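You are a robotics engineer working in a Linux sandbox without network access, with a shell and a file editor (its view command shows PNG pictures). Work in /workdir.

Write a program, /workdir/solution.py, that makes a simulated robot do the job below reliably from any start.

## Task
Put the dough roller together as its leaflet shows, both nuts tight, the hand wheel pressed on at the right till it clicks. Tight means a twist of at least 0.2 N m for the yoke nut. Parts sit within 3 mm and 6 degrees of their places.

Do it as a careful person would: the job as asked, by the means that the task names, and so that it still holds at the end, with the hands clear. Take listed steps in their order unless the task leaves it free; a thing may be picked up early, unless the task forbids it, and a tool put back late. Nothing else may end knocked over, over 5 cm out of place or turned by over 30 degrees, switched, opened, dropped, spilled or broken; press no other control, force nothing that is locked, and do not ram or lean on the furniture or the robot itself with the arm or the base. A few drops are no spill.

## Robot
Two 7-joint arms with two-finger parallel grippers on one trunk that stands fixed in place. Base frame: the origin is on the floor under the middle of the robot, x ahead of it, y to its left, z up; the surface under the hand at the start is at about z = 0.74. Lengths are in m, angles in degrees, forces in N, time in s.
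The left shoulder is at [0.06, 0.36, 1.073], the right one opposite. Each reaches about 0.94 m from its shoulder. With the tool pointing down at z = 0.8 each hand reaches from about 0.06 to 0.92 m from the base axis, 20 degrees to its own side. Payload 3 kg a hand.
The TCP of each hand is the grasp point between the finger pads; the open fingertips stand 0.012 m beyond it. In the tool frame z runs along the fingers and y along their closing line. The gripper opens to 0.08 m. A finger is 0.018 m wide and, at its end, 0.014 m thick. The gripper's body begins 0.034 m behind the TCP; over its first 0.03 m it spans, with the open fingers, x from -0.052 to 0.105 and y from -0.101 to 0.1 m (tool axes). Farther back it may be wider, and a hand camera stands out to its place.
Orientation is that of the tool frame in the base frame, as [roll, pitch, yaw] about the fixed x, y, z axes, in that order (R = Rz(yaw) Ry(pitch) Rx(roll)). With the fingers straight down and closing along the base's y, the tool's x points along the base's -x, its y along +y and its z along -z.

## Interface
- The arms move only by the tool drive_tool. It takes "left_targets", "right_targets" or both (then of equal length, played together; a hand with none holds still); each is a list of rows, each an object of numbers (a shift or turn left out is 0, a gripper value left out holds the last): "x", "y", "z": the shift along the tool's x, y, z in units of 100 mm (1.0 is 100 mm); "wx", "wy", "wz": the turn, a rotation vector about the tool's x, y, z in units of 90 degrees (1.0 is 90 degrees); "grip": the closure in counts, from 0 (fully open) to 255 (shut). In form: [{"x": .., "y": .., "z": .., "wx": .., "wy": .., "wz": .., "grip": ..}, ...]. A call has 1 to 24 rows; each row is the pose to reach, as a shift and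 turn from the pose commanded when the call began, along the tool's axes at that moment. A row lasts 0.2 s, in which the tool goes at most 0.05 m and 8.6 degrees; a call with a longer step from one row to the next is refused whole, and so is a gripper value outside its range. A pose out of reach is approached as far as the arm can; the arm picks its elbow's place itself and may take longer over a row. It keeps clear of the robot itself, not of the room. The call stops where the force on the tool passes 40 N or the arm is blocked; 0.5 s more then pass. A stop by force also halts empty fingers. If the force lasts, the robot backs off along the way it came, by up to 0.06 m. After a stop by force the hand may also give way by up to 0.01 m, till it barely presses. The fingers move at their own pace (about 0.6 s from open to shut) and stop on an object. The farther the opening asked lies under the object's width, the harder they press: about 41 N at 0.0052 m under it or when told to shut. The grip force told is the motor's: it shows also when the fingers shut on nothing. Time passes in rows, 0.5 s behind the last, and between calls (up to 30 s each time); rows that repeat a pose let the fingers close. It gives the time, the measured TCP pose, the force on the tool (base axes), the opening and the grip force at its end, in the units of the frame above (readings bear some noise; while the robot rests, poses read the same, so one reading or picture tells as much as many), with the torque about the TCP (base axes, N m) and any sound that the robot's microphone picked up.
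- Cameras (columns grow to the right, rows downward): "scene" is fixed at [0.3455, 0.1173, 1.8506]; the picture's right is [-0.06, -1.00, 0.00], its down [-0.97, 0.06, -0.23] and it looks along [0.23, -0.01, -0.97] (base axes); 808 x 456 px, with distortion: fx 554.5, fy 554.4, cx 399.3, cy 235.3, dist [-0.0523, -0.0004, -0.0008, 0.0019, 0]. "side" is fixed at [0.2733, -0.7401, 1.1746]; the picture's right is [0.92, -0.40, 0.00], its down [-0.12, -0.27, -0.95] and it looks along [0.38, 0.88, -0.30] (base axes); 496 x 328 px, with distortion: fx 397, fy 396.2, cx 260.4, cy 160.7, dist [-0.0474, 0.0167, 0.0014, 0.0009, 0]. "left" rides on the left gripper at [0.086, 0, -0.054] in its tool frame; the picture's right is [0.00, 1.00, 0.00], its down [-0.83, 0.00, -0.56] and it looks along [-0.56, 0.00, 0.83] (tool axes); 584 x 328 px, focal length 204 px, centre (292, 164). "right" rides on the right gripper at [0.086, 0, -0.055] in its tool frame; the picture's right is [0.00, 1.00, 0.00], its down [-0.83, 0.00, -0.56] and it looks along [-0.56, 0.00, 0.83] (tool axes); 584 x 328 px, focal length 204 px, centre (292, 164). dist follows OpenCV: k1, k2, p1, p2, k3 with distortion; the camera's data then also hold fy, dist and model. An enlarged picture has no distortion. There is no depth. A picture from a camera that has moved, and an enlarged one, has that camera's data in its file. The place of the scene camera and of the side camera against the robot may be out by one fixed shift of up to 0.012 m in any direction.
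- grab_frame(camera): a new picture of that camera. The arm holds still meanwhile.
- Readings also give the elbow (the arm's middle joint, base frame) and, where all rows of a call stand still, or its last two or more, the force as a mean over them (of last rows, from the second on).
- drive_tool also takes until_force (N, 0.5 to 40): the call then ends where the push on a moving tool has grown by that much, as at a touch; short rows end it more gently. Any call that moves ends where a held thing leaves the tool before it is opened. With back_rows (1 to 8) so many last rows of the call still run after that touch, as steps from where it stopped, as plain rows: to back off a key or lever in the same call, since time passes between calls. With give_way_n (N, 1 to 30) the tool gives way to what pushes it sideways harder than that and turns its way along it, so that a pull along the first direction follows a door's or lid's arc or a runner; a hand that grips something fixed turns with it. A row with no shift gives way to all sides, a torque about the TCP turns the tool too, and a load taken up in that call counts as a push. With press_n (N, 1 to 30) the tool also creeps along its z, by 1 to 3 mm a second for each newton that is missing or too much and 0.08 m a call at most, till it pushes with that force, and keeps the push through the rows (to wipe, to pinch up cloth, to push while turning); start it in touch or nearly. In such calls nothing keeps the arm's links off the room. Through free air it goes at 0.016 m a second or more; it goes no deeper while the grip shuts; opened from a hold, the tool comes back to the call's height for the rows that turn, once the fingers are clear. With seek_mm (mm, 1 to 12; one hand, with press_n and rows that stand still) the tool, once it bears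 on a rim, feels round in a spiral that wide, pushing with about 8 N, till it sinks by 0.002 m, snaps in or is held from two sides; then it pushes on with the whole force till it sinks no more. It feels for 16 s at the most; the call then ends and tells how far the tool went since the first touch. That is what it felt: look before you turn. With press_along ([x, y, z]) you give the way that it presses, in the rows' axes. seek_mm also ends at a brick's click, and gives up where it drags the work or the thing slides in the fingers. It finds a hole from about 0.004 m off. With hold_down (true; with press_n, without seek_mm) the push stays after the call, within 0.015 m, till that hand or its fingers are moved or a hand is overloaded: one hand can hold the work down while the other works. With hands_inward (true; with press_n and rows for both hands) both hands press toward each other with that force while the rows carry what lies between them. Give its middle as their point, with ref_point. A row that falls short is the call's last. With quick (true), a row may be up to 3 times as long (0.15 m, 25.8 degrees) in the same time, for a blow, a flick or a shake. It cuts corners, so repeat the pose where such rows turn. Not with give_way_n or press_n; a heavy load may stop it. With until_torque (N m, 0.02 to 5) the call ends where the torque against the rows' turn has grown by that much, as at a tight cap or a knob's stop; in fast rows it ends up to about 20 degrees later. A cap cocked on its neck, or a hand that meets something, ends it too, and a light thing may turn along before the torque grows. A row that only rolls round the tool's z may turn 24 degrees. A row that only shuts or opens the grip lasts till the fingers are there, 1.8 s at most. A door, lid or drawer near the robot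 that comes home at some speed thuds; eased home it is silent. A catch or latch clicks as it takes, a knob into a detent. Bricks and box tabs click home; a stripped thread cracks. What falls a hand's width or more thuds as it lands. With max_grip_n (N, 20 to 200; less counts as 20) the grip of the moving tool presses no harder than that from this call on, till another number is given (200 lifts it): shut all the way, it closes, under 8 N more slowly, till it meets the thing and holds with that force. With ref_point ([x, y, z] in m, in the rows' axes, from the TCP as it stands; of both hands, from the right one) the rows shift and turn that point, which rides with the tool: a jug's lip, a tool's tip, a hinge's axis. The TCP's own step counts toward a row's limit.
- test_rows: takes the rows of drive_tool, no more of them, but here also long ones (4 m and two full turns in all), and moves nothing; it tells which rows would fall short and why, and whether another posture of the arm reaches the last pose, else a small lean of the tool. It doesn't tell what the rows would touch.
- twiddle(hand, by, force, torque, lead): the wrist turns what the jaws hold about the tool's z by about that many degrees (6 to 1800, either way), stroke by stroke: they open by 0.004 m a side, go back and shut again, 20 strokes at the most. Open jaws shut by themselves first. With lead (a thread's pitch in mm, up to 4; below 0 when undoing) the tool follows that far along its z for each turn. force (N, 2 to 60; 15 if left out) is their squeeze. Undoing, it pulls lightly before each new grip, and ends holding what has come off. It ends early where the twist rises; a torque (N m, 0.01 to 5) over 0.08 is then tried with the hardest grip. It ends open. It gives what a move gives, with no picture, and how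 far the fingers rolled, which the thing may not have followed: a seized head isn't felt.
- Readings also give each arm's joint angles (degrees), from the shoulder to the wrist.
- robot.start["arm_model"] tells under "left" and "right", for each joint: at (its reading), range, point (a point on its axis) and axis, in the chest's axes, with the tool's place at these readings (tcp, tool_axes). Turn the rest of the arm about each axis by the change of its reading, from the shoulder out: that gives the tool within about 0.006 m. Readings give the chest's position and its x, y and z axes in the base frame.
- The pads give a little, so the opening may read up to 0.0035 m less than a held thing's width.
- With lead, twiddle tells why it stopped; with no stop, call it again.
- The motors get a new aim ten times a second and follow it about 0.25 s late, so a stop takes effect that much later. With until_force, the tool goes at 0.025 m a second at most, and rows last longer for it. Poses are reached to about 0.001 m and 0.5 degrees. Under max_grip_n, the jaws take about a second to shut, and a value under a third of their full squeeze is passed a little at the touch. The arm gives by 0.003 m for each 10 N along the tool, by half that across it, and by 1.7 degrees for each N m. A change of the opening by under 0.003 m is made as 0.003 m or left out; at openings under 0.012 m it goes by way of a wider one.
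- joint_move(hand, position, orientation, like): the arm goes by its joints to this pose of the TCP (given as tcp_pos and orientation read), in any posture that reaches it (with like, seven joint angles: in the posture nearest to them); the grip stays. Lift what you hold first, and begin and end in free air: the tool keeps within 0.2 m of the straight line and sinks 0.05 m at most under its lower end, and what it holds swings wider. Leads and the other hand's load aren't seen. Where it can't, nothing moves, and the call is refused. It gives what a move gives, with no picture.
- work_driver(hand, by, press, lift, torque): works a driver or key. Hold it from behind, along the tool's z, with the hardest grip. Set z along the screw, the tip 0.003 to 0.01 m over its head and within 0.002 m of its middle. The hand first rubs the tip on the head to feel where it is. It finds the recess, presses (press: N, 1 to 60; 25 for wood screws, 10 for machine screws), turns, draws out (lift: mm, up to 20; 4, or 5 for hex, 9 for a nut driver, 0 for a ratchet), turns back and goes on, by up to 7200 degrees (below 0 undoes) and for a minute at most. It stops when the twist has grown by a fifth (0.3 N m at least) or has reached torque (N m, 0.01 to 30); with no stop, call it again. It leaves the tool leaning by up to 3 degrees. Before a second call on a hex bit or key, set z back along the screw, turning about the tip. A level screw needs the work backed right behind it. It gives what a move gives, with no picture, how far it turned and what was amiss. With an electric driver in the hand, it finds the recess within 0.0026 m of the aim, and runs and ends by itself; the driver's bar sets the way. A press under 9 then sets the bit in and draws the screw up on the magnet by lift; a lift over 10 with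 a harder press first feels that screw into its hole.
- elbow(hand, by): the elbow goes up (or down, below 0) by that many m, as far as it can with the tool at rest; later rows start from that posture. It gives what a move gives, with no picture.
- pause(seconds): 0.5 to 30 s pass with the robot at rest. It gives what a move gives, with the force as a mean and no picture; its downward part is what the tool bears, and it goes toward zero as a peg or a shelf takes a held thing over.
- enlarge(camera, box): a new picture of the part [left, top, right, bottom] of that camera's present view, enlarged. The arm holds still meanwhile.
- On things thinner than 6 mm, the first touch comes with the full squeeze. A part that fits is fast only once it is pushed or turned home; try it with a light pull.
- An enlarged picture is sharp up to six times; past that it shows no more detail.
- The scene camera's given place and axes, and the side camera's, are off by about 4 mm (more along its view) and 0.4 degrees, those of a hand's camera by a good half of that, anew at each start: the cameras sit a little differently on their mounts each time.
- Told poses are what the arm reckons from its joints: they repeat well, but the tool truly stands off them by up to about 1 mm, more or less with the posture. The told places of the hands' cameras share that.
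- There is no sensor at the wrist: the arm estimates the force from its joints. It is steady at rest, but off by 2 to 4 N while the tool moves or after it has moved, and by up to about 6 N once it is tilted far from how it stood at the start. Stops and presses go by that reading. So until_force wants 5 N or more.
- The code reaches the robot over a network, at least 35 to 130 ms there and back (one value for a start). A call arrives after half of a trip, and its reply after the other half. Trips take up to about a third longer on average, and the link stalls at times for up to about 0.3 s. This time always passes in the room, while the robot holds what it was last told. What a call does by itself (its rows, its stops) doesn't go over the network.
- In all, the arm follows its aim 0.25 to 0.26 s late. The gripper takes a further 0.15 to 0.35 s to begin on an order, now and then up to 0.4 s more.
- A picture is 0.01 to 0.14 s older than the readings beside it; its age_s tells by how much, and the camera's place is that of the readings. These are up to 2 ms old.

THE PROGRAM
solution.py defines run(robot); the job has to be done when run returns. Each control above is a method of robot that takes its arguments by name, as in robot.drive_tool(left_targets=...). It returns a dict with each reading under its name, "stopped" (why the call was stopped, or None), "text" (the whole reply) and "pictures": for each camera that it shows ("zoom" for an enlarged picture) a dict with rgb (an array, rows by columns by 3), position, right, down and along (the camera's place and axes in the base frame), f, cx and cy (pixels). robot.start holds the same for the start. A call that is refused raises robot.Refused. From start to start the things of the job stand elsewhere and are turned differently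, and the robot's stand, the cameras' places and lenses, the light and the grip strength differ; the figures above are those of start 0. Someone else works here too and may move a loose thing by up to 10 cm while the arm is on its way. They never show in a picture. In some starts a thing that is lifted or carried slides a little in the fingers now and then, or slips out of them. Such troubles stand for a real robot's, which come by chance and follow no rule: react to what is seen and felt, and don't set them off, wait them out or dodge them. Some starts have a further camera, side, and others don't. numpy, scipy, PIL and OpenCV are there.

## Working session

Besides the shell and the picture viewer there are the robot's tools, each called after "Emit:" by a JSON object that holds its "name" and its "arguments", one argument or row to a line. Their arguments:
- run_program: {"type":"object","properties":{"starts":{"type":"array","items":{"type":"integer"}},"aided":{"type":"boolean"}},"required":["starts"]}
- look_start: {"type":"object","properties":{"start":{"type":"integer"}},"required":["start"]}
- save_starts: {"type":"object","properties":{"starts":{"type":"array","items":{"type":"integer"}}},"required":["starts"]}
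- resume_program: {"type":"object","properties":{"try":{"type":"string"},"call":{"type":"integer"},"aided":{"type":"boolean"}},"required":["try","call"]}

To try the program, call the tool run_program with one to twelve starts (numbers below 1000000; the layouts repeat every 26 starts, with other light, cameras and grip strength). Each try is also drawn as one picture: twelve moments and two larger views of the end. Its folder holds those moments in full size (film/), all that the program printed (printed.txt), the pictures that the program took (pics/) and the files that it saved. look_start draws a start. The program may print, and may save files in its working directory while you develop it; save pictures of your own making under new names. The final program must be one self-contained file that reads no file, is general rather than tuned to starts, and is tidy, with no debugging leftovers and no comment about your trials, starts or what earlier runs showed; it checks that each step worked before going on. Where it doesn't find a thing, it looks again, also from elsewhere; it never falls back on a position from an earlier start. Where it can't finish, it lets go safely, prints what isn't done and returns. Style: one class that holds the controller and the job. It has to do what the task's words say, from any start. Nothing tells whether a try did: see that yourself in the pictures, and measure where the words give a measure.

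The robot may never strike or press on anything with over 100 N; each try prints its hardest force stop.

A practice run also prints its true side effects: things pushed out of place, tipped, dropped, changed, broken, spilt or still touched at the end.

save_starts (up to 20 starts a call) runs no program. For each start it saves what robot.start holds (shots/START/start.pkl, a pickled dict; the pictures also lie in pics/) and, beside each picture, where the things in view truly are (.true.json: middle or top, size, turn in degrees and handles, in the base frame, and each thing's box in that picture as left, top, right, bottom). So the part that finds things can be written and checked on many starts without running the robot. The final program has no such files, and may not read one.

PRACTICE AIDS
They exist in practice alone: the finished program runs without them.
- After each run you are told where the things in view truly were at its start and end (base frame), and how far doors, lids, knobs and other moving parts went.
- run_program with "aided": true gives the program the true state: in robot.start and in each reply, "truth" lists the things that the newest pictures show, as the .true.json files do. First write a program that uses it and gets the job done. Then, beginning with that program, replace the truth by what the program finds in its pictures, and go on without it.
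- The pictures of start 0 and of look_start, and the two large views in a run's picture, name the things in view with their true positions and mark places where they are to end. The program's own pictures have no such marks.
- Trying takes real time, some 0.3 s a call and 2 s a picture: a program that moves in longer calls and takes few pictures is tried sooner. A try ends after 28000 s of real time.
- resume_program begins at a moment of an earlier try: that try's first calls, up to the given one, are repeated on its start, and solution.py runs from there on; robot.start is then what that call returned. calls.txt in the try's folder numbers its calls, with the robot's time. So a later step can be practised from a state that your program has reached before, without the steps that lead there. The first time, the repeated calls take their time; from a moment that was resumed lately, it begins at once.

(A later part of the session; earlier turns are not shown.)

```bash
cd /workdir; cat src/c_vision.py src/d_parts.py
```

```text
# --------------------------------------------------------------------------------------- vision

def view_of(data):
    left, _, right = np.linalg.svd(np.array([data["right"], data["down"], data["along"]]).T)
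    return pose(np.array(data["position"]) * 1000, left @ right)


def picture_of(data, trim=SAME, fingers=()):
    """A picture with its camera; `trim` corrects the camera's pose, `fingers` are in the way."""
    return Record(rgb=data["rgb"], view=view_of(data) @ trim, f=data["f"], fingers=fingers,
                  centre=np.array([data["cx"], data["cy"]]) - 0.5, slopes=slopes(data["rgb"]))


def project(picture, points):
    """Pixels and depths of points in the base frame."""
    local = (np.asarray(points, float) - picture.view[:3, 3]) @ picture.view[:3, :3]
    depth = np.maximum(local[..., 2], 1.0)
    return local[..., :2] / depth[..., None] * picture.f + picture.centre, depth


def on_level(picture, pixel, level):
    """Where the ray through a pixel meets a level plane."""
    ray = picture.view[:3, :3] @ np.r_[(np.asarray(pixel) - picture.centre) / picture.f, 1]
    return picture.view[:3, 3] + ray * (level - picture.view[2, 3]) / min(ray[2], -1e-3)


def inside(picture, pixels, margin=3):
    return ((pixels > margin) & (pixels < np.array(picture.rgb.shape[1::-1]) - 1 - margin)).all(-1)


def slopes(rgb):
    """Colour gradients, with dark regions brightened."""
    image = cv2.GaussianBlur(16 * np.sqrt(rgb.astype(np.float32) + 8), (0, 0), 0.9)
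    return cv2.Sobel(image, -1, 1, 0) / 8, cv2.Sobel(image, -1, 0, 1) / 8


def firmness(slope):
    """From 0 for noise and soft shadows to 1 for a clear edge."""
    return slope ** 2 / (slope ** 2 + 16)


def edge_field(rgb):
    """Per pixel a complex number: the edge's firmness and twice its normal's angle."""
    across, down = slopes(rgb)
    field = ((across + 1j * down) ** 2).sum(2)
    return (field * firmness(np.sqrt(abs(field))) / (abs(field) + 1e-6)).astype(np.complex64)


def edge_pixels(picture, body, where, others=()):
    """The points, pixels, depths and pixel normals of a body's edges as a picture shows them."""
    eye = picture.view[:3, 3]
    edges = seen_edges(body, apply(inv(where), eye))
    points = apply(where, edges[:, :3])
    pixels, depth = project(picture, points)
    along = project(picture, points + edges[:, 3:] @ where[:3, :3].T * 0.1)[0] - pixels
    length = norm(along, axis=1)
    keep = length * depth > 0.025 * picture.f
    for other, place in others:
        back = inv(place)
        keep[keep] = ~hidden(other, apply(back, points[keep]), apply(back, eye))
    return points[keep], pixels[keep], depth[keep], along[keep, ::-1] * (-1, 1) / length[keep, None]


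def probe(picture, body, where, others, reach):
    """Search across each edge of the body, `reach` mm either way, for edges in the picture."""
    points, pixels, depth, normals = edge_pixels(picture, body, where, [*others, *picture.fingers])
    keep = inside(picture, pixels)
    if keep.sum() < 8:
        return None
    points, pixels, depth, normals = points[keep], pixels[keep], depth[keep], normals[keep]
    grain = np.median(depth) / picture.f
    span = int(np.clip(reach / grain, 3, 30))
    offsets = np.arange(-span, span + 1.0)
    spots = (pixels[:, None] + normals[:, None] * offsets[:, None]).astype(np.float32)
    across, down = (cv2.remap(slope, spots, None, cv2.INTER_LINEAR) for slope in picture.slopes)
    nx, ny = normals[:, 0, None, None], normals[:, 1, None, None]
    slope = np.maximum(norm(across * nx + down * ny, axis=2) - 1.5 * norm(across * ny - down * nx, axis=2), 0)
    before, middle, after = slope[:, :-2], slope[:, 1:-1], slope[:, 2:]
    peak = (middle >= before) & (middle > after)
    fine = np.where(peak, 0.5 * (after - before) / np.maximum(2 * middle - before - after, 1e-6), 0)
    return Record(points=points, depth=depth, normals=normals, pixels=pixels, grain=grain,
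                  offsets=(offsets[1:-1] + fine) * depth[:, None] / picture.f,
                  weights=peak * firmness(middle))


def colours(picture, points):
    """Red, green and blue at those of the points that are in the picture."""
    pixels = project(picture, points)[0]
    columns, rows = pixels[inside(picture, pixels)].round().astype(int).T
    return picture.rgb[rows, columns]


def yellow_count(picture, points):
    """How many of the points are yellower than almost all of the picture."""
    there, all_over = (rgb @ (0, 1, -1) / (rgb.sum(-1) + 40.0) for rgb in (colours(picture, points), picture.rgb[::9, ::9]))
    return (there > np.percentile(all_over, 95) + 0.04).sum()


def sighting(pictures, what, where, others=()):
    """How well the pictures bear out a pose.

    share: the part of its edges that shows, in the direction or on the side where least does.
    evidence: the edges that show less those that are missing, and yellow paint where it belongs.
    Edges that fall together count once.
    """
    rows = [np.zeros((0, 5))]
    for picture in pictures:
        found = probe(picture, what.shape, where, others, 1.5)
        if found:
            leeway = max(0.35, 0.9 * found.grain)
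            marks = (found.weights * np.exp(-0.5 * (found.offsets / leeway) ** 2)).max(1)
            weights = 1 / KDTree(found.pixels).query_ball_point(found.pixels, 0.7 / found.grain, return_length=True)
            sides = heading((found.pixels - np.average(found.pixels, 0, weights)).T)
            rows.append(np.c_[marks, weights, sides, found.normals])
    rows = np.vstack(rows)
    (marks, weights, sides), normals = rows[:, :3].T, rows[:, 3:]
    by_direction = eigvalsh(normals.T * weights * marks @ normals, normals.T * weights @ normals + 5 * np.eye(2))[0]
    sectors = weights * (abs(wrap(sides - np.arange(0, 360, 45)[:, None])) < 60)
    by_side = ((sectors @ marks + 1) / (sectors.sum(1) + 3)).min()
    paint_seen = sum(yellow_count(picture, apply(where, what.yellow)) for picture in pictures if len(what.yellow))
    return Record(kind=what, where=where, share=min(by_direction, 1.8 * by_side),
                  evidence=weights @ (marks - 0.3) + 2 * paint_seen)


def likeliest(sightings):
    """The sighting with most evidence; the first one wins a close race."""
    return max(sightings, key=lambda seen: seen.evidence + 4 * (seen is sightings[0]))


def clearly_better(first, second):
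    """The first sighting, unless the second has clearly more evidence."""
    return second if second.evidence > first.evidence + 0.15 * abs(first.evidence) + 5 else first


def edge_rows(picture, found, where):
    """How the edges move in the picture with the body (six columns) and with the camera (six)."""
    slant = ((found.pixels - picture.centre) * found.normals).sum(1) / picture.f
    local = np.c_[found.normals, -slant]
    world = local @ picture.view[:3, :3].T
    arms = apply(inv(picture.view), found.points)
    return np.c_[world, np.radians(np.cross(found.points - where[:3, 3], world)),
                 -local, -np.radians(np.cross(arms, local))]


def fit(pictures, body, where, slack, others=(), reaches=(3, 1.5, 0.8), camera_slack=(0,) * 6):
    """Move a body till its edges lie on those in the pictures.

    The columns of `slack` are the shifts and turns that it may well make. With `camera_slack` the
    camera may move on its mount too, and the pictures' views are corrected.
    """
    spread = block_diag(slack, np.diag(camera_slack))
    moved = np.zeros(12)
    for reach in reaches:
        probes = [(picture, probe(picture, body, where, others, reach)) for picture in pictures]
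        probes = [(edge_rows(picture, found, where) @ spread, found) for picture, found in probes if found]
        step = np.zeros(12)
        for share in np.geomspace(0.5, 0.17, 7):
            normal, pull = np.eye(12), -moved
            for rows, found in probes:
                width = max(share * reach, 0.7 * found.grain, 0.15)
                near = found.weights * np.exp(-0.5 * ((found.offsets - (rows @ step)[:, None]) / width) ** 2)
                total = near.sum(1)
                weight = total / (total + 0.15) / (0.5 + 1.5 * found.grain) ** 2
                normal = normal + rows.T @ (rows * weight[:, None])
                pull = pull + rows.T @ (weight * (near * found.offsets).sum(1) / (total + 1e-9))
            step = np.linalg.solve(normal, pull)
        moved = moved + step
        step = spread @ step
        where = pose(where[:3, 3] + step[:3], turn(step[3:6], 1.0)[:3, :3] @ where[:3, :3])
        for picture in pictures if np.any(camera_slack) else ():
            picture.view = picture.view @ motion(step[6:])
    return where


def paint(image, points, value):
    cv2.fillConvexPoly(image, cv2.convexHull(np.round(np.clip(points, -1e4, 1e4)).astype(np.int32)), float(value))


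def lens(picture):
    """The matrix from a direction in the base frame to a pixel."""
    return np.c_[picture.f * AXES[:, :2], (*picture.centre, 1)] @ picture.view[:3, :3].T


def plan_view(picture, middle, size, grain, others):
    """The picture's edges as if the camera looked straight down, with the other bodies left out."""
    eye = picture.view[:3, 3]
    plan = Record(view=pose(eye, DOWN[:3, :3]), f=(eye[2] - middle[2]) / grain, centre=np.zeros(2))
    plan.centre = size / 2 - project(plan, middle)[0]
    warp = lens(plan) @ inv(lens(picture))
    rgb = cv2.GaussianBlur(picture.rgb, (0, 0), 0.35 * grain * picture.f / norm(middle - eye))
    free = cv2.warpPerspective(np.ones(rgb.shape[:2], np.uint8), warp, (size, size))
    free = cv2.erode(free, np.ones((5, 5)))
    for box in (box for body in (*others, *picture.fingers) for box in solids(*body)):
        if box[:, 2].max() < eye[2]:
            paint(free, project(plan, box)[0], 0)
    plan.field = edge_field(cv2.warpPerspective(rgb, warp, (size, size))) * cv2.erode(free, np.ones((3, 3)))
    return plan


def peaks(image, count):
    """The highest local maxima: (value, pixel)."""
    rows, columns = np.nonzero(image == cv2.dilate(image, np.ones((3, 3))))
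    order = np.argsort(-image[rows, columns])[:count]
    return zip(image[rows, columns][order], np.c_[columns, rows][order])


def scan(picture, body, guesses, reach, grain, others=()):
    """Slide each guessed pose up to `reach` mm over the picture; give (match, pose), the best first."""
    span = int(reach / grain) + 1
    size = fft.next_fast_len(int(2.5 * body.radius / grain) + 2 * span + 8)
    plan = plan_view(picture, guesses[0][:3, 3], size, grain, others)
    spectrum = fft.fft2(plan.field)
    results = []
    for guess in guesses:
        _, pixels, _, normals = edge_pixels(plan, body, guess)
        cells = np.round(pixels).astype(int) % size
        template = np.zeros((size, size), np.complex64)
        rarity = 1 / dot(normals @ (normals.T @ normals), normals)
        template[cells[:, 1], cells[:, 0]] = (normals @ (1, 1j)) ** 2 * rarity
        match = fft.ifft2(spectrum * fft.fft2(template).conj()).real
        match = np.roll(match, span, (0, 1))[:2 * span + 1, :2 * span + 1]
        for value, pixel in peaks(match / (abs(template).sum() + 20 * rarity.mean()), 3):
            place = on_level(plan, project(plan, guess[:3, 3])[0] + pixel - span, guess[2, 3])
            results.append((value, pose(place, guess[:3, :3])))
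    return sorted(results, key=lambda result: -result[0])


def busy_spots(picture, middle, reach, others):
    """Places where edges of all directions crowd together, as on a small part: (strength, pose)."""
    plan = plan_view(picture, middle, int(2 * reach), 1.0, others)
    busy = gaussian_filter(abs(plan.field), 11) - abs(gaussian_filter(plan.field, 11))
    return [(value, pose(on_level(plan, pixel, middle[2]))) for value, pixel in peaks(busy, 12)]


def distinct(matches, count, distance, angle=17):
    """The poses of the first matches that differ by this distance or angle."""
    poses = []
    for _, where in matches:
        if len(poses) < count and not any(np.less(gap(where, other), (distance, angle)).all() for other in poses):
            poses.append(where)
    return poses


def refit(pictures, what, guesses, slack, others=(), reaches=(3, 1.5, 0.8), axes=AXES):
    """Fit a kind of thing from each guess.

    `slack` is for shifts across and along the last of the axes, and for turns likewise.
    """
    sightings = []
    for guess in guesses:
        spread = block_diag(axes, axes) * np.repeat(slack, (2, 1, 2, 1))
        if what.spin is not None:
            axis = guess[:3, :3] @ what.spin
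            spread[3:] -= np.outer(axis, axis @ spread[3:])
        sightings.append(sighting(pictures, what, fit(pictures, what.shape, guess, spread, others, reaches), others))
    return likeliest(sightings)


# ---------------------------------------------------------------------------------------- parts
# A grasp is the tool's pose in the part's frame, the width between the pads, a cost, and whether
# the part can be fitted with it or only be moved about.

def pinches(width, closing, leans, backs=(0,), places=(SAME,), cost=0.0, fits=True):
    """Grasps that close along the part's x or y, leaning about that line, either way round."""
    across = turn(Z, 90) if closing is X else SAME
    return [(place @ across @ turn(Y, lean) @ shift(z=back) @ turn(Z, flip) @ DOWN, width, cost + 0.15 * rank, fits)
            for place in places for lean in leans for rank, back in enumerate(backs) for flip in (0, 180)]


def grasp_set(grasps, play=0.0, lifts=True):
    """With `play` the part may turn in the fingers, which then shut by so much more."""
    tools, widths, costs, fits = (np.array([grasp[k] for grasp in grasps]) for k in range(4))
    return Record(tools=tools.reshape(-1, 4, 4), widths=widths, costs=costs, fits=fits.astype(bool), play=play, lifts=lifts)


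def block_grasps(height):
    rise = height / 2 - 9
    around = np.arange(-180, 180, 7.5)
    return [*pinches(24, X, np.arange(-30, 31, 7.5), (9,), [shift(z=rise)]),
            *pinches(24, X, np.arange(150, 211, 7.5), (9,), [shift(z=-rise)]),
            *pinches(24, X, around, (5, 9), cost=0.5), *pinches(34, Y, around, (5, 9), cost=0.5, fits=False)]


def roller_grasps():
    """Near the middle, as a roller droops out of the fingers otherwise."""
    rolls = [turn(X, roll) for roll in (0, -6, 6, -12, 12, -18, 18, -21, 21, -24, 24)]
    return [grasp for x in (0, -12, 12, -24, 24, -32, 32) for back, cost in ((2, 0), (7, 0.3), (9, 2)) for grasp in pinches(
        36, Y, LEANS, (back,), [shift(x) @ roll for roll in rolls], cost + (x / 16) ** 2, abs(x) < 30)]


def drag_grasps(what):
    """Toward an end, for pulling a roller along its axis."""
    ends = [(way * x, width) for way in (-1, 1) for x, width in ((38, 36), (53, 36), (72, 12), (82, 12))]
    rolls = [turn(X, roll) for roll in range(-28, 29, 4)]
    return grasp_set([grasp for x, width in ends + [(99, 10)] * (what is DRIVE) for grasp in pinches(
        width, Y, range(-35, 36, 7), (4, 8, 10), [shift(x) @ roll for roll in rolls], fits=False)], 2, False)


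def rough_grasps(what, where):
    """From above in any direction, for shifting a part that cannot be taken by its faces."""
    points = apply(where, corners(what.shape.bounds))
    places = [shift(*where[:2, 3], points[:, 2].max() - 6) @ turn(Z, yaw) for yaw in range(0, 180, 12)]
    widths = [np.ptp(points @ place[:3, 1]) for place in places]
    return grasp_set([grasp for place, width in zip(places, widths) if width < 64 for grasp in pinches(
        width, Y, LEANS + (-40, 40), (2, 8, 11), [inv(where) @ place], (width - min(widths)) / 10, False)],
        max(widths) - np.ptp(what.shape.bounds, axis=0).min())


def yoke_grasps():
    faces = [SAME, turn(Y, 180)]
    return [*pinches(60, Y, np.arange(-60, 61, 7.5), (8, 10, 12), faces), *pinches(20, X, LEANS, (8, 10), faces, 0.5)]


def nut_grasps():
    """An upright hand makes the longest strokes; a leaning one reaches nearer and farther."""
    sides = [turn(Z, angle) for angle in range(0, 180, 20)]
    return [grasp for lean in (0, -12, 12, -24, 24) for grasp in pinches(28, Y, (lean,), (8, 10.5), sides, abs(lean) / 8)]


def chute_grasps():
    return [*pinches(14, X, LEANS, (9.3, 11, 12.5), [shift(x, y) for x in (-52, 52) for y in (0, -9, 9, -16, 16)]),
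            *pinches(56, Y, LEANS, (7.5, 10), [shift(x) for x in (-50, 50)], 0.5, fits=False)]


def wheel_grasps():
    """By the handle, or by the faces of the rim with the fingers pointing at the hub or past it."""
    handles = [shift(22, 35) @ turn(X, side + roll) for side in (0, 180) for roll in range(-45, 46, 15)]
    rims = [turn(X, angle) @ shift(z=37) for angle in range(0, 360, 10)]
    return [*pinches(11, Y, range(-56, 57, 8), (5, 8), handles),
            *pinches(15, X, range(-40, 41, 20), (3,), rims, fits=False)]


def hub_pushes():
    """Tool poses, from the middle of the hub's face, with the edge of the shut fingertips on it."""
    return np.array([turn(X, roll) @ turn(Y, lean) @ shift(9, 0, 12) @ turn(Z, flip) @ DOWN
                     for roll in range(-40, 41, 10) for lean in range(10, 51, 5) for flip in (0, 180)])


def kind(name, body, seats=(), grasps=(), alike=(SAME,), rests=(SAME,), twins=(), tilts=((SAME, 0),),
         entry=0.0, way=Z, stop=0, spin=None, fall=0, yellow=np.empty((0, 3))):
    """What is known of a kind of thing.

    seats: its places on the frame. alike: turns with which it fits there as well. rests: the ways
    in which it can lie, the right way up first. twins: turns that hardly change its look. tilts:
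    how it may be held as it is laid down, with costs. entry: how far from its seat it meets its
    guides. way: the side from which it comes. stop: how far from its seat a thread or catch may
    hold it up. spin: the axis about which it is round. fall: how far it may slide down by itself.
    yellow: points where it is painted so.
    """
    return Record(name=name, shape=body, seats=seats, grasps=grasp_set(grasps), alike=alike, rests=rests,
                  twins=twins, tilts=tilts, entry=entry, way=way, stop=stop, spin=spin, fall=fall, yellow=yellow)


def both_sides(y, z):
    return [shift(x, y, z) for x in (-SLOT_X, SLOT_X)]


LEANS = (0, -8, 8, -16, 16, -24, 24, -32, 32)
HALF_TURN = [SAME, turn(Z, 180)]
ANY_HALF_TURN = [*HALF_TURN, turn(X, 180), turn(Y, 180)]
ROLLS = [turn(X, roll) for roll in (0, -6, 6, -12, 12, -18, 18)]
FACES = [SAME, turn(X, 180), turn(Y, 90), turn(Y, -90), turn(X, 90), turn(X, -90)]
TIPPING = [(SAME, 0), *((turn(axis, angle), abs(angle) / 6) for axis in (X, Y) for angle in (-15, -7.5, 7.5, 15))]
ROLLING = [(roll, 0) for roll in ROLLS]
TIPS = [turn(Z, angle) @ turn(X, 22) @ turn(Z, -angle) for angle in range(0, 360, 45)]
PLANAR, FLAT, LOOSE = (3, 0, 0, 4), (3, 0.7, 0.4, 4), (3, 3, 6, 6)
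DRIVE_Z = SLOT_Z + BEARING_H
PRESSURE_Z = DRIVE_Z + SPACER_H

BOARD = kind("board", board_shape())
LEAFLET = kind("leaflet", leaflet_shape())
LEAFLET_ZONE = leaflet_shape(100)
FRAME = kind("frame", frame_shape(), twins=HALF_TURN[1:])
TOWERS, CHOCKS = (shape(boxes=body.boxes[1:], rods=body.rods) for body in (FRAME.shape, BOARD.shape))
BEARING = kind("bearing", block_shape(BEARING_H, (1,)), both_sides(0, SLOT_Z + BEARING_H / 2),
               block_grasps(BEARING_H), HALF_TURN, FACES, [turn(X, 180)], TIPPING, PILLAR_Z - SLOT_Z, fall=42)
DRIVE = kind("drive roller", roller_shape(True), [shift(z=DRIVE_Z)], roller_grasps(), ROLLS, twins=HALF_TURN[1:],
             tilts=ROLLING, entry=PILLAR_Z - DRIVE_Z + 6, spin=X, fall=4)
SPACER = kind("spacer", block_shape(SPACER_H, (-1, 1)), both_sides(0, DRIVE_Z + SPACER_H / 2),
              block_grasps(SPACER_H), ANY_HALF_TURN, FACES, (), TIPPING, PILLAR_Z - DRIVE_Z, fall=12)
PRESSURE = kind("pressure roller", roller_shape(False), [shift(z=PRESSURE_Z)], roller_grasps(),
                [roll @ flip for roll in ROLLS for flip in HALF_TURN], tilts=ROLLING, entry=18, spin=X)
YOKE = kind("yoke", yoke_shape(), both_sides(0, PILLAR_Z + YOKE_H / 2), yoke_grasps(), ANY_HALF_TURN,
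            FACES[:4], (), TIPPING, STUD_Z - PILLAR_Z)
NUT = kind("nut", nut_shape(), both_sides(PIN_Y, PILLAR_Z + YOKE_H + NUT_H / 2), nut_grasps(),
           [turn(Z, angle) for angle in range(0, 360, 20)], entry=STUD_Z - PILLAR_Z - YOKE_H, stop=8.8, spin=Z)
CHUTE = kind("chute", chute_shape(), [shift(0, y, POST_Z + CHUTE_H / 2) for y in (-POST_Y, POST_Y)],
             chute_grasps(), HALF_TURN, twins=[turn(X, 180)], entry=POST_PIN_Z - POST_Z, fall=3)
WHEEL = kind("hand wheel", wheel_shape(), [shift(STUB_START - HUB_X, 0, DRIVE_Z)], wheel_grasps(),
             [turn(X, side + angle) for side in (0, 180) for angle in range(-30, 31, 5)], [SAME, turn(Y, -90)],
             [flip @ turn(X, angle) for flip in HALF_TURN for angle in range(0, 360, 9)], entry=STUB_END - STUB_START,
             way=X, stop=10, yellow=line((12, 35, 0), (30, 35, 0))[:, :3])
STEPS = [BEARING, DRIVE, SPACER, PRESSURE, YOKE, NUT, CHUTE, WHEEL]


RACKS = {DRIVE.name: (-275, 120, 20), PRESSURE.name: (-275, 50, 20), WHEEL.name: (336, 101, 40)}
BY_SIZE = [DRIVE, PRESSURE, CHUTE, WHEEL, YOKE, SPACER, BEARING, NUT]


def part(what, where):
    """A part on the table; `seat` is its pose on the frame once it is there."""
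    return Record(kind=what, where=where, seat=None)


def height_range(body, where):
    """The lowest and highest z of a body."""
    heights = [apply(where, corners(box))[:, 2] for box in body.boxes]
    for start, axis, radius, length in body.rods:
        ends = apply(where, [start, start + length * AXES[axis]])[:, 2]
        swell = radius * np.sqrt(max(0, 1 - where[2, axis] ** 2))
        heights += [ends - swell, ends + swell]
    heights = np.concatenate(heights)
    return heights.min(), heights.max()


def resting(body, axes, place, level):
    """The pose with these axes at this place that just touches a level surface."""
    where = pose((*place[:2], 0), axes[:3, :3])
    return shift(z=level - height_range(body, where)[0]) @ where


def misturn(what, where):
    """The angle by which a part lying so has to be tipped to be the right way up."""
    return np.degrees(np.arccos(np.clip(max((where @ alike)[2, 2] for alike in what.alike), -1, 1)))


def rest_of(what, where):
    return max(what.rests, key=lambda rest: rest[2, :3] @ where[2, :3])


def better_rests(item):
    """The ways of lying that are clearly nearer to the right way up."""
    return [rest for rest in item.kind.rests if misturn(item.kind, rest) < misturn(item.kind, item.where) - 45]


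def settled(what, where, level):
    """How a part that is let go in this pose comes to lie on a level surface; the wheel is only ever parked."""
    if what is WHEEL:
        return where
    rest = rest_of(what, where)
    return resting(what.shape, turn(Z, heading((where @ inv(rest))[:2, 0])) @ rest, where[:2, 3], level)


def lyings(what, place, level, grain, tips=(SAME,)):
    """The ways in which a part can lie at a place, leaving out those that look alike."""
    faces = {tuple(abs(rest[2, :3]).round()): rest for rest in reversed(what.rests)}.values()
    yaws = np.arange(0, 1 if what is NUT else 180, np.degrees(3 * grain / what.shape.radius))
    return [resting(what.shape, tip @ turn(Z, yaw) @ face, place, level) for tip in tips for face in faces for yaw in yaws]


def grounded(picture, what, where, level_at):
    """Slide a pose along the line of sight till the part rests on what is under it."""
    if what.spin is X:
        where = where @ turn(X, -np.degrees(np.arctan2(where[2, 1], where[2, 2])))
    height = resting(what.shape, where, where[:2, 3], level_at(where[:3, 3]))[2, 3]
    return pose(on_level(picture, project(picture, where[:3, 3])[0], height), where[:3, :3])


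def best_twin(pictures, seen, slack, others):
    """Decide between a sighting and the turns of it that look much the same."""
    twins = [sighting(pictures, seen.kind, seen.where @ twin, others) for twin in seen.kind.twins]
    guesses = [twin.where for twin in sorted(twins, key=lambda twin: -twin.evidence)[:2]]
    return refit(pictures, seen.kind, [seen.where, *guesses], slack, others, (1.5, 0.8))


def afar(picture, where):
    """From so far off, height and tilt can hardly be told."""
    return norm(picture.view[:3, 3] - where[:3, 3]) > 600


def lies_flat(what, where):
    return rest_of(what, where)[2, :3] @ where[2, :3] > 0.998


def recognise(picture, what, rough, level_at, others):
    """Work out how a part lies, flat or else tipped, that is thought to be near a rough pose."""
    grain, place, far, sightings = max(0.9, what.shape.radius / 45), rough[:3, 3], afar(picture, rough), []
    for tips, slack in (([SAME], PLANAR if far else FLAT), (TIPS, LOOSE)):
        matches = scan(picture, what.shape, lyings(what, place, level_at(place), grain, tips), 20, grain)
        guesses = [grounded(picture, what, guess, level_at) for guess in (rough, *distinct(matches, 8, 2.5))]
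        sightings.append(best_twin([picture], refit([picture], what, guesses, slack, others), slack, others))
        if sightings[0].share > (0.2 if far and what.shape.radius > 50 else 0.6):
            break
    seen = clearly_better(sightings[0], sightings[-1])
    if far:
        seen.where = grounded(picture, what, seen.where, level_at)
    return seen


def convincing(picture, seen):
    """Enough of the part shows, only spacers are blue, and the drive roller has its stub."""
    if seen.kind is DRIVE:
        return seen.share > 0.27 and seen.evidence > max(40, sighting([picture], PRESSURE, seen.where).evidence)
    if seen.share < (0.22 if seen.evidence > 80 else 0.36):
        return False
    rim = edge_pixels(picture, seen.kind.shape, seen.where)[0]
    red, _, blue = np.median(colours(picture, 0.7 * rim + 0.3 * seen.where[:3, 3]), axis=0)
    return seen.kind not in (BEARING, SPACER) or (blue > red) == (seen.kind is SPACER)
```

```bash
cd /workdir; cat src/e_space.py src/f1_robot.py
```

```text
# ----------------------------------------------------------------------------------- free space

MAP_SIZE = 1400
MARGINS = (1, 2, 4, 7)
CROWDING = np.array([3.0, 1.0, 0.3, 0.0])
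# Balls that enclose the wrist's joint and the forearm: how far to the right and how far back.
BALL_RADIUS, BALL_GRID = 58, 5
BALLS = np.array([(-15, 0), (20, 0), (55, 0), (90, 0), (80, 70), (45, 140), (0, 210)])


def widened(heights, radius):
    return cv2.dilate(heights, cv2.getStructuringElement(cv2.MORPH_ELLIPSE, (2 * radius + 1,) * 2))


def height_map(middle, level, bodies):
    """Heights on a 1 mm grid, once for each margin that is kept round things.

    `domes` tells, on a coarser grid, how low the middle of one of the wrist's balls may come.
    """
    origin = np.round(middle[:2]) - MAP_SIZE / 2
    heights = np.full((MAP_SIZE, MAP_SIZE), level, np.float32)
    for box in sorted((box for body in bodies for box in solids(*body)), key=lambda box: box[:, 2].max()):
        paint(heights, box[:, :2] - origin, box[:, 2].max())
    maps = [widened(heights, margin) for margin in MARGINS]
    coarse = maps[1][2::BALL_GRID, 2::BALL_GRID]
    domes = [widened(coarse, ring) + np.sqrt(BALL_RADIUS ** 2 - (BALL_GRID * (ring - 0.5)) ** 2) for ring in range(1, 13)]
    return Record(origin=origin, heights=np.reshape(maps, (len(maps), -1)), domes=np.max(domes, axis=0), targets={})


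def clearances(ground, points):
    """For each margin and each point, how far the point is above what stands under it."""
    columns, rows = (np.clip(points[:, k] + (0.5 - ground.origin[k]), 0, MAP_SIZE - 1).astype(int) for k in (0, 1))
    return points[:, 2] - ground.heights.take(rows * MAP_SIZE + columns, axis=1)


def headroom(ground, points):
    return clearances(ground, points).min(1)


def crowding(ground, points, spare=0.0):
    """The cost of having points there, and by how much of `spare` they are best raised."""
    lifts = np.maximum(1.1 - headroom(ground, points), 0)
    costs = np.where(lifts <= spare, CROWDING + lifts / 8, np.inf)
    return costs.min(), lifts[costs.argmin()]


def skin(boxes, spacing):
    """Points all over the faces of boxes."""
    points = []
    for low, high in boxes:
        ticks = [np.linspace(a, b, int(np.ceil((b - a) / spacing)) + 1) for a, b in zip(low, high)]
        grid = np.stack(np.meshgrid(*ticks), -1).reshape(-1, 3)
        points.append(grid[((grid == low) | (grid == high)).any(1)])
    return np.vstack(points)


PALM_SKIN = skin(PALM.boxes + np.array([[-1.0], [1.0]]), 6.5)
FINGER_SKIN = skin(finger_shape(0).boxes[:4], 3.5)
HAND_CORNERS = np.vstack([corners(box) for box in (*PALM.boxes, *finger_shape(20).boxes)])


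def hand_points(*widths):
    fingers = np.vstack([FINGER_SKIN - Y * width / 2 for width in widths])
    return np.vstack([PALM_SKIN, fingers, fingers * (1, -1, 1)])


def lowest(tools):
    """The height of the hand's lowest corner at tool poses."""
    return (tools[..., 2, :3] @ HAND_CORNERS.T).min(-1) + tools[..., 2, 3]


def backed_off(tool, distance):
    """The tool raised as steeply as it can be with something between its fingers."""
    return pose(unit(Z - tool[:3, 1] * tool[2, 1]) * distance) @ tool


def hand_way(tool, width, room):
    """Points that the hand sweeps as it comes to a pose, opened by `room`, and closes."""
    points = hand_points(width, width + room)
    return np.vstack([apply(backed_off(tool, distance), points) for distance in ((0, 25) if abs(tool[2, 1]) > 0.03 else (0,))])


def varied(moves):
    """Pass over moves that are much like an earlier one."""
    passed = []
    for move in islice(moves, 400):
        tool = move.goal @ move.grasp
        if not any(other.arm is move.arm and gap(other.grasp, move.grasp)[1] < 14
                   and np.less(gap(other.goal @ other.grasp, tool), (50, 25)).all() for other in passed):
            passed.append(move)
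            yield move


def thinned(poses, count):
    return [poses[index] for index in np.unique(np.linspace(0, len(poses) - 1, count).round().astype(int))]


def ranked(costs, surcharge, limit=4000):
    """Yield (total, index, details) by rising total; surcharges are worked out only as needed."""
    queue = []
    for index in np.argsort(costs)[:limit]:
        while queue and queue[0][0] <= costs[index]:
            yield heappop(queue)
        extra, details = surcharge(index)
        if np.isfinite(extra):
            heappush(queue, (costs[index] + extra, index, details))
    yield from sorted(queue)


# ----------------------------------------------------------------------------------------- arms

def tool_of(reading, name):
    return pose(np.array(reading[name + "_tcp_pos"]) * 1000,
                Rotation.from_euler("xyz", reading[name + "_orientation"], degrees=True).as_matrix())


def camera_of(start, name):
    """A camera's lens and its pose on what it is mounted on; `trim` corrects that pose."""
    data = start["pictures"][name]
    carrier = SAME if name == "scene" else tool_of(start, name)
    return Record(name=name, mount=inv(carrier) @ view_of(data), trim=SAME, f=data["f"],
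                  centre=np.array([data["cx"], data["cy"]]), barrel=data.get("dist", [0])[0],
                  size=np.array(data["rgb"].shape[1::-1]))


def arm_of(start, name):
    """An arm's camera, its links and joints, its resting places, and what it holds by which grasp."""
    model = start["arm_model"][name]
    points = np.array(model["point"]) * 1000
    side = 1 if name == "left" else -1
    hand = np.array(model["tcp"]) * 1000 - points[5]
    drop = hand @ model["tool_axes"][2]
    shoulder = points[0] + np.array(start["chest position"]) * 1000
    perches = [pose(shoulder + Z * 100) @ turn(Z, -side * angle) @ shift(275) @ DOWN for angle in range(-12, 73, 12)]
    kink = np.tan(np.arccos(abs(unit(points[5] - points[3]) @ model["axis"][4])))
    return Record(**vars(camera_of(start, name)), kink=kink, shoulder=shoulder, perches=perches, home=perches[0],
                  joints=list(zip(points, model["axis"], model["at"])), twists=np.sort(side * np.array(model["range"][6])),
                  upper=norm(points[3] - points[0]), fore=norm(points[5] - points[3]), drop=drop,
                  crank=np.sqrt(hand @ hand - drop ** 2), aim=tool_of(start, name), holds=None, grasp=None, width=0.0)


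def hand_motion(arm, angles):
    """How the hand moves from where the arm's model has it when the joints go to these angles."""
    result = SAME
    for (point, axis, told), angle in zip(arm.joints, angles):
        result = result @ pose(point) @ turn(axis, angle - told) @ pose(-point)
    return result


def elbow_up(arm, angles):
    """The joint angles that leave the hand where it is with the elbow on top."""
    back = inv(hand_motion(arm, angles))
    return least_squares(lambda trial: np.r_[step_of(back @ hand_motion(arm, trial)), trial[2]], angles).x


def shade(arm, tool, eye, points):
    """The share of the points that an arm with its tool upright hides from the eye."""
    wrist = tool[:3, 3] + Z * 260
    limbs = np.array([wrist - Z * 200, wrist - Z * 100, wrist, (wrist + arm.shoulder + Z * 330) / 2])
    return (norm(np.cross(limbs[:, None] - eye, unit(points - eye)), axis=2) < 115).any(0).mean()


def posture(arm, tools):
    """How the arm stands at tool poses with its elbow up, and where the balls of its wrist are."""
    along = tools[..., :3, 2]
    hub = tools[..., :3, 3] - arm.drop * along - arm.shoulder
    roll_axis = unit(hub + Z * 200)
    for _ in range(5):
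        outward = unit(roll_axis - along * dot(roll_axis, along)[..., None])
        wrist = hub - arm.crank * outward
        stretch = np.sqrt(dot(wrist, wrist))[..., None]
        way = wrist / stretch
        near = (arm.upper ** 2 - arm.fore ** 2 + stretch ** 2) / (2 * stretch)
        elbow = near * way + np.sqrt(np.maximum(arm.upper ** 2 - near ** 2, 0)) * unit(Z - way * way[..., 2:])
        forearm, hinge = unit(wrist - elbow), unit(np.cross(Z, wrist))
        roll_axis = unit(forearm + arm.kink * np.cross(hinge, forearm))
    across = np.cross(outward, along)
    twist = np.degrees(np.arctan2(dot(outward, tools[..., :3, 1]), -dot(outward, tools[..., :3, 0])))
    middle = arm.twists.mean()
    balls = (wrist + arm.shoulder)[..., None, :] + BALLS @ np.stack([-across, -forearm], -2)
    return Record(stretch=stretch[..., 0], bend=np.degrees(np.arctan2(dot(roll_axis, outward), dot(roll_axis, along))),
                  roll=np.degrees(np.arccos(dot(across, hinge))), twist=middle + wrap(-twist - middle), balls=balls)


def wrist_room(ground, balls):
    """How far wrist and forearm are above what stands under them."""
    cells = (np.clip(balls[..., :2] - ground.origin, 0, MAP_SIZE - 1) / BALL_GRID).astype(int)
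    return (balls[..., 2] - ground.domes[cells[..., 1], cells[..., 0]]).min(-1)


def strain(arm, tools, ground):
    """How awkward tool poses are for an arm while the other is at home; infinite where it cannot take them."""
    stance = posture(arm, tools)
    stretch, room = stance.stretch, wrist_room(ground, stance.balls)
    spare = np.minimum(stance.twist - arm.twists[0], arm.twists[1] - stance.twist)
    reach, other = stance.balls[..., 0, :2] - arm.shoulder[:2], arm.home[:2, 3] * (1, -1) - arm.shoulder[:2]
    offset = other - reach * np.minimum(reach @ other / dot(reach, reach), 1)[..., None]
    apart = np.sqrt(dot(offset, offset))
    cost = (excess(stretch, 660) ** 2 / 800 + excess(270, stretch) / 20 + excess(45, spare) / 15
            + excess(23, stance.bend) / 7 + excess(stance.roll, 70) / 25 + excess(20, room) / 6
            + excess(330, apart) / 20 + (1 + tools[..., 2, 2]) * 4)
    reached = ((stretch > 220) & (stretch < arm.upper + arm.fore - 9) & (spare > 8) & (stance.bend > 7)
               & (stance.roll < 130) & (apart > 200) & (room > 2) & (tools[..., 2, 2] < -0.4))
    return np.where(reached, cost, np.inf)


def yaw_and_lean(tool):
    """Split the tool's attitude into a turn about the vertical and a lean in the turned axes."""
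    lean = unit(np.cross(-Z, tool[:3, 2])) * np.degrees(np.arccos(np.clip(-tool[2, 2], -1, 1)))
    yaw = heading(-(turn(lean, -1.0) @ tool)[:2, 0])
    return yaw, turn(Z, -yaw)[:3, :3] @ lean


def sweep(arm, start, goal):
    """Poses from over the start to over the goal, round the shoulder and the wrist's stop."""
    (yaw0, lean0), (yaw1, lean1) = yaw_and_lean(start), yaw_and_lean(goal)
    swing = wrap(heading(goal[:3, 3] - arm.shoulder) - heading(start[:3, 3] - arm.shoulder))
    expected = swing + posture(arm, goal).twist - posture(arm, start).twist
    yaw1 = yaw0 + expected + wrap(yaw1 - yaw0 - expected)
    first, last = start[:3, 3], goal[:3, 3]
    radii = [norm((end - arm.shoulder)[:2]) for end in (first, last)]
    count = int(max(norm(last - first) / 30, abs(yaw1 - yaw0) / 7.5, norm(lean1 - lean0) / 6)) + 1
    poses = []
    for share in np.linspace(0, 1, count + 1):
        place = first + share * (last - first)
        out = (place - arm.shoulder)[:2]
        place[:2] += out * max(0, min(340, np.interp(share, (0, 1), radii)) / norm(out) - 1)
        attitude = turn(Z, yaw0 + share * (yaw1 - yaw0)) @ turn(lean0 + share * (lean1 - lean0), 1.0) @ DOWN
        poses.append(pose(place, attitude[:3, :3]))
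    return poses


def route(arm, start, goal, ground, points, height=20):
    """A way to the goal on which the points (tool frame) stay this high over everything."""
    poses = sweep(arm, start, goal)
    rooms = np.minimum([headroom(ground, apply(tool, points))[-1] for tool in poses],
                       wrist_room(ground, posture(arm, np.array(poses)).balls))
    lifts = maximum_filter1d(np.maximum(height - rooms, 0), 3)
    lifts = np.minimum(np.maximum.accumulate(lifts), np.maximum.accumulate(lifts[::-1])[::-1])
    return [*(shift(z=lift) @ tool for lift, tool in zip(lifts, poses)), goal]


def in_steps(start, poses, stride, swivel=8.0):
    """Fill in poses so that no step is longer than a row may be."""
    steps = []
    for goal in poses:
        move = step_of(inv(start) @ goal)
        count = int(np.ceil(max(norm(move[:3]) / stride, norm(move[3:]) / swivel) - 1e-3))
        steps += [start @ motion(move * (k + 1) / count) for k in range(count)]
        start = goal
    return steps


def rows_for(start, poses):
    """Rows for the robot's controls; turns carry on past half a revolution."""
    rows, last = [], np.zeros(3)
    for goal in poses:
        step = step_of(inv(start) @ goal)
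        last = min((step[3:] + unit(step[3:]) * more for more in (0, -360, 360)), key=lambda way: norm(way - last))
        rows.append(dict(zip(("x", "y", "z", "wx", "wy", "wz"), map(float, (*step[:3] / 100, *last / 90)))))
    return rows


# -------------------------------------------------------------------------------------- the job

TABLE_Z, HOVER, RELEASE, SEATED = 740, 70, 5, 2.2
THREAD_START, PITCH, STROKE = 6.0, 1.0, 192
OFFSETS = np.array([(0, 0), (0, 0)] + [(radius * np.cos(angle), radius * np.sin(angle))
                                       for radius, first in ((0.8, 0), (1.4, 45), (1.9, 0))
                                       for angle in np.radians(first + np.array((0, 180, 90, 270)))])


class DoughRollerJob:
    """Drives the robot, keeps track of where everything is, and works through the leaflet."""

    def __init__(self, robot):
        self.robot = robot
        self.reading = robot.start
        self.arms = [arm_of(robot.start, name) for name in ("left", "right")]
        self.scene = camera_of(robot.start, "scene")
        self.board = pose(on_level(picture_of(robot.start["pictures"]["scene"]), self.scene.centre, TABLE_Z + BOARD_SIZE[2]))
        self.frame, self.leaflet = self.board, (LEAFLET_ZONE, self.board)
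        self.field = np.vstack([arc((0, 0, 0), 2, radius, spacing=40)[:, :3] for radius in (60, 150, 250)])
        self.parts, self.mirages, self.setbacks, self.sounds = [], [], [], ""

    # -- readings and motion

    def call(self, control, **arguments):
        reply = getattr(self.robot, control)(**arguments)
        if "left_tcp_pos" in reply:
            self.reading = reply
        self.sounds += str(reply.get("heard", ""))
        return reply

    def tool(self, arm):
        return tool_of(self.reading, arm.name)

    def width(self, arm):
        return self.reading[arm.name + "_width"] * 1000

    def joints(self, arm):
        return np.array(self.reading[arm.name + "_joint angles"])

    def force(self, arm):
        return np.array(self.reading[arm.name + "_wrist_force"])

    def drive(self, arm, poses, stride=45, settle=True, **options):
        """Move the tool through poses; False if it was stopped.

        Rows count from the commanded pose, which is tracked here. The joints stick a little, so
        small misses correct that reckoning only in part, and not at all while the tool pushes.
        """
        steps = in_steps(arm.aim, poses, stride)
        while steps:
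            batch, steps = steps[:24], steps[24:]
            reply = self.call("drive_tool", **{arm.name + "_targets": rows_for(arm.aim, batch)}, **options)
            if reply["stopped"]:
                arm.aim = self.tool(arm)
                return False
            miss = step_of(inv(batch[-1]) @ self.tool(arm)) * settle
            arm.aim = batch[-1] @ motion(miss * np.clip(max(norm(miss[:3]), 2 * norm(miss[3:])) - 0.8, 0.25, 1))
            steps = in_steps(arm.aim, steps, 49, 8.5)
        return True

    def fly(self, arm, way):
        """Follow a route piece by piece; the elbow wanders sideways and is put back on top each time."""
        steps = in_steps(arm.aim, way, 45)
        for first in range(0, len(steps), 8):
            piece = steps[first:first + 8]
            if not self.drive(arm, piece):
                return False
            if abs(self.joints(arm)[2]) > 12 and gap(self.tool(arm), piece[-1])[0] < 8:
                self.change_posture(arm, piece[-1], elbow_up(arm, self.joints(arm)))
        return True

    def change_posture(self, arm, tool, angles):
        attitude = Rotation.from_matrix(tool[:3, :3]).as_euler("xyz", degrees=True)
        with suppress(self.robot.Refused):
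            reply = self.call("joint_move", hand=arm.name, position=(tool[:3, 3] / 1000).tolist(),
                              orientation=attitude.tolist(), like=list(map(float, angles)))
            arm.aim = self.tool(arm) if reply["stopped"] else tool

    def flipped(self, arm):
        """Whether the wrist has tipped over backward, where it soon gets stuck."""
        roll, bend = self.joints(arm)[4:6]
        return bend < 0 or abs(roll) > 145

    def unwind(self, arm):
        """Put the flipped wrist of an empty hand right, high above the table."""
        if self.flipped(arm) and not arm.holds:
            self.drive(arm, [shift(z=excess(arm.shoulder[2], arm.aim[2, 3])) @ arm.aim])
            self.change_posture(arm, arm.home, [angle for _, _, angle in arm.joints])

    def feel(self, arm, goal, stride=4, force=9):
        """Move straight to a pose, but only till the tool touches something; give the mm left."""
        self.drive(arm, [goal], stride, until_force=force)
        return gap(self.tool(arm), goal)[0]

    def grip(self, arm, opening):
        counts = int(np.clip(round(255 * (1 - opening / 80)), 0, 255))
        self.call("drive_tool", **{arm.name + "_targets": [{"grip": counts}]})

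    def in_reach(self, arm, poses):
        rows = rows_for(arm.aim, thinned(poses, 24))
        return "fall short" not in self.call("test_rows", **{arm.name + "_targets": rows})["text"]

    def loose(self):
        return [item for item in self.parts if item.seat is None and all(item is not arm.holds for arm in self.arms)]

    def bodies(self, *without):
        """The frame and the parts that are not held, as shapes with poses."""
        without = [*without, *(arm.holds for arm in self.arms)]
        return [(FRAME.shape, self.frame)] + [
            (item.kind.shape, item.where if item.seat is None else self.frame @ item.seat)
            for item in self.parts if all(item is not other for other in without)]

    def sight_blocks(self, *without):
        return [(CHOCKS, self.board), *self.bodies(*without)]

    def ground(self, *without):
        fixed = [(BOARD.shape, self.board), self.leaflet]
        return height_map(self.board[:3, 3], self.board[2, 3] - BOARD_SIZE[2], fixed + self.bodies(*without))

    def carried(self, arm):
        """Points on the hand and on what it holds, in the tool frame."""
        points = hand_points(self.width(arm))
        if arm.holds:
            points = np.vstack([points, apply(inv(arm.grasp), skin([arm.holds.kind.shape.bounds], 6.5))])
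        return points

    def go(self, arm, goal):
        """Take the tool over everything toward a pose, as far as it gets."""
        if gap(self.tool(arm), goal)[0] > 30:
            self.unwind(arm)
            self.fly(arm, route(arm, self.tool(arm), goal, self.ground(), self.carried(arm)))

    def make_way(self, arm):
        """Get one arm ready to move, and send the other home."""
        for other in self.arms:
            if other is not arm:
                self.go(other, other.home)
        self.unwind(arm)

    def travel(self, arm, goal, opening=None):
        """Take the tool over everything to a pose in free air; False if it cannot get there."""
        self.make_way(arm)
        points = np.vstack([self.carried(arm), hand_points(self.width(arm) if opening is None else opening)])
        way = route(arm, self.tool(arm), goal, self.ground(), points)
        if not self.in_reach(arm, way):
            return False
        if opening is not None and self.drive(arm, way[:1]):
            self.grip(arm, opening)
        return self.fly(arm, way) and gap(self.tool(arm), goal)[0] < 8

    # -- pictures

    def picture(self, camera, point=None, radius=None):
        """A picture from the scene camera or from a hand's, enlarged round a point if one is given."""
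        carrier = SAME if camera is self.scene else self.tool(camera)
        pixel = half = camera.size / 2
        if point is not None:
            local = apply(inv(carrier @ camera.mount @ camera.trim), point)
            slant = local[:2] / max(local[2], 1)
            half = np.clip(camera.f * radius / max(local[2], 1), camera.size / 12, half)
            pixel = np.clip(camera.centre + camera.f * slant * (1 + camera.barrel * slant @ slant), half, camera.size - half)
        box = [int(value) for value in np.round([*(pixel - half), *(pixel + half)])]
        data = self.call("enlarge", camera=camera.name, box=box)["pictures"]["zoom"]
        fingers = [] if camera is self.scene else [(finger_shape(self.width(camera)), carrier), (HOUSING, carrier)]
        return picture_of(data, camera.trim, fingers)

    def clear_view(self):
        """Perch the hands where they hide least of the board from the scene camera."""
        points = apply(self.board, self.field)
        for arm in sorted(self.arms, key=lambda arm: -gap(self.tool(arm), arm.home)[0]):
            hiding = [shade(arm, tool, self.scene.mount[:3, 3], points) for tool in arm.perches]
            self.go(arm, arm.perches[np.argmin(hiding + 0.004 * np.arange(len(hiding)))])

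    def viewpoints(self, point, distance):
        """Bring one hand's camera after another to bear on a point, each time from a new side."""
        attitudes = np.array([turn(Z, yaw) @ turn(Y, lean) @ DOWN for yaw in range(0, 360, 15) for lean in (-12, 0, 14)])
        cameras = attitudes @ self.arms[0].mount
        tools = np.array([pose(point - camera[:3, 2] * distance - camera[:3, 3]) for camera in cameras]) @ attitudes
        ground, points = self.ground(), hand_points(80)
        blocked = [0 if headroom(ground, apply(tool, points))[-1] > 25 else np.inf for tool in tools]
        costs = np.array([strain(arm, tools, ground) + blocked + (np.inf if arm.holds else 0) for arm in self.arms])
        while np.isfinite(costs.min()):
            side, index = np.unravel_index(costs.argmin(), costs.shape)
            likeness = np.exp(-(norm(cameras[:, :3, 2] - cameras[index, :3, 2], axis=1) / 0.5) ** 2)
            costs = np.where(likeness > 0.85, np.inf, costs + 8 * likeness + (np.arange(2) != side)[:, None] * 4)
            if self.travel(self.arms[side], tools[index]):
                yield self.arms[side]

    def outlooks(self, point, distance=300):
        """Cameras that see a point: first the scene camera, then the hands' from some sides."""
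        self.clear_view()
        return chain([self.scene], islice(self.viewpoints(point, distance), 3))
```

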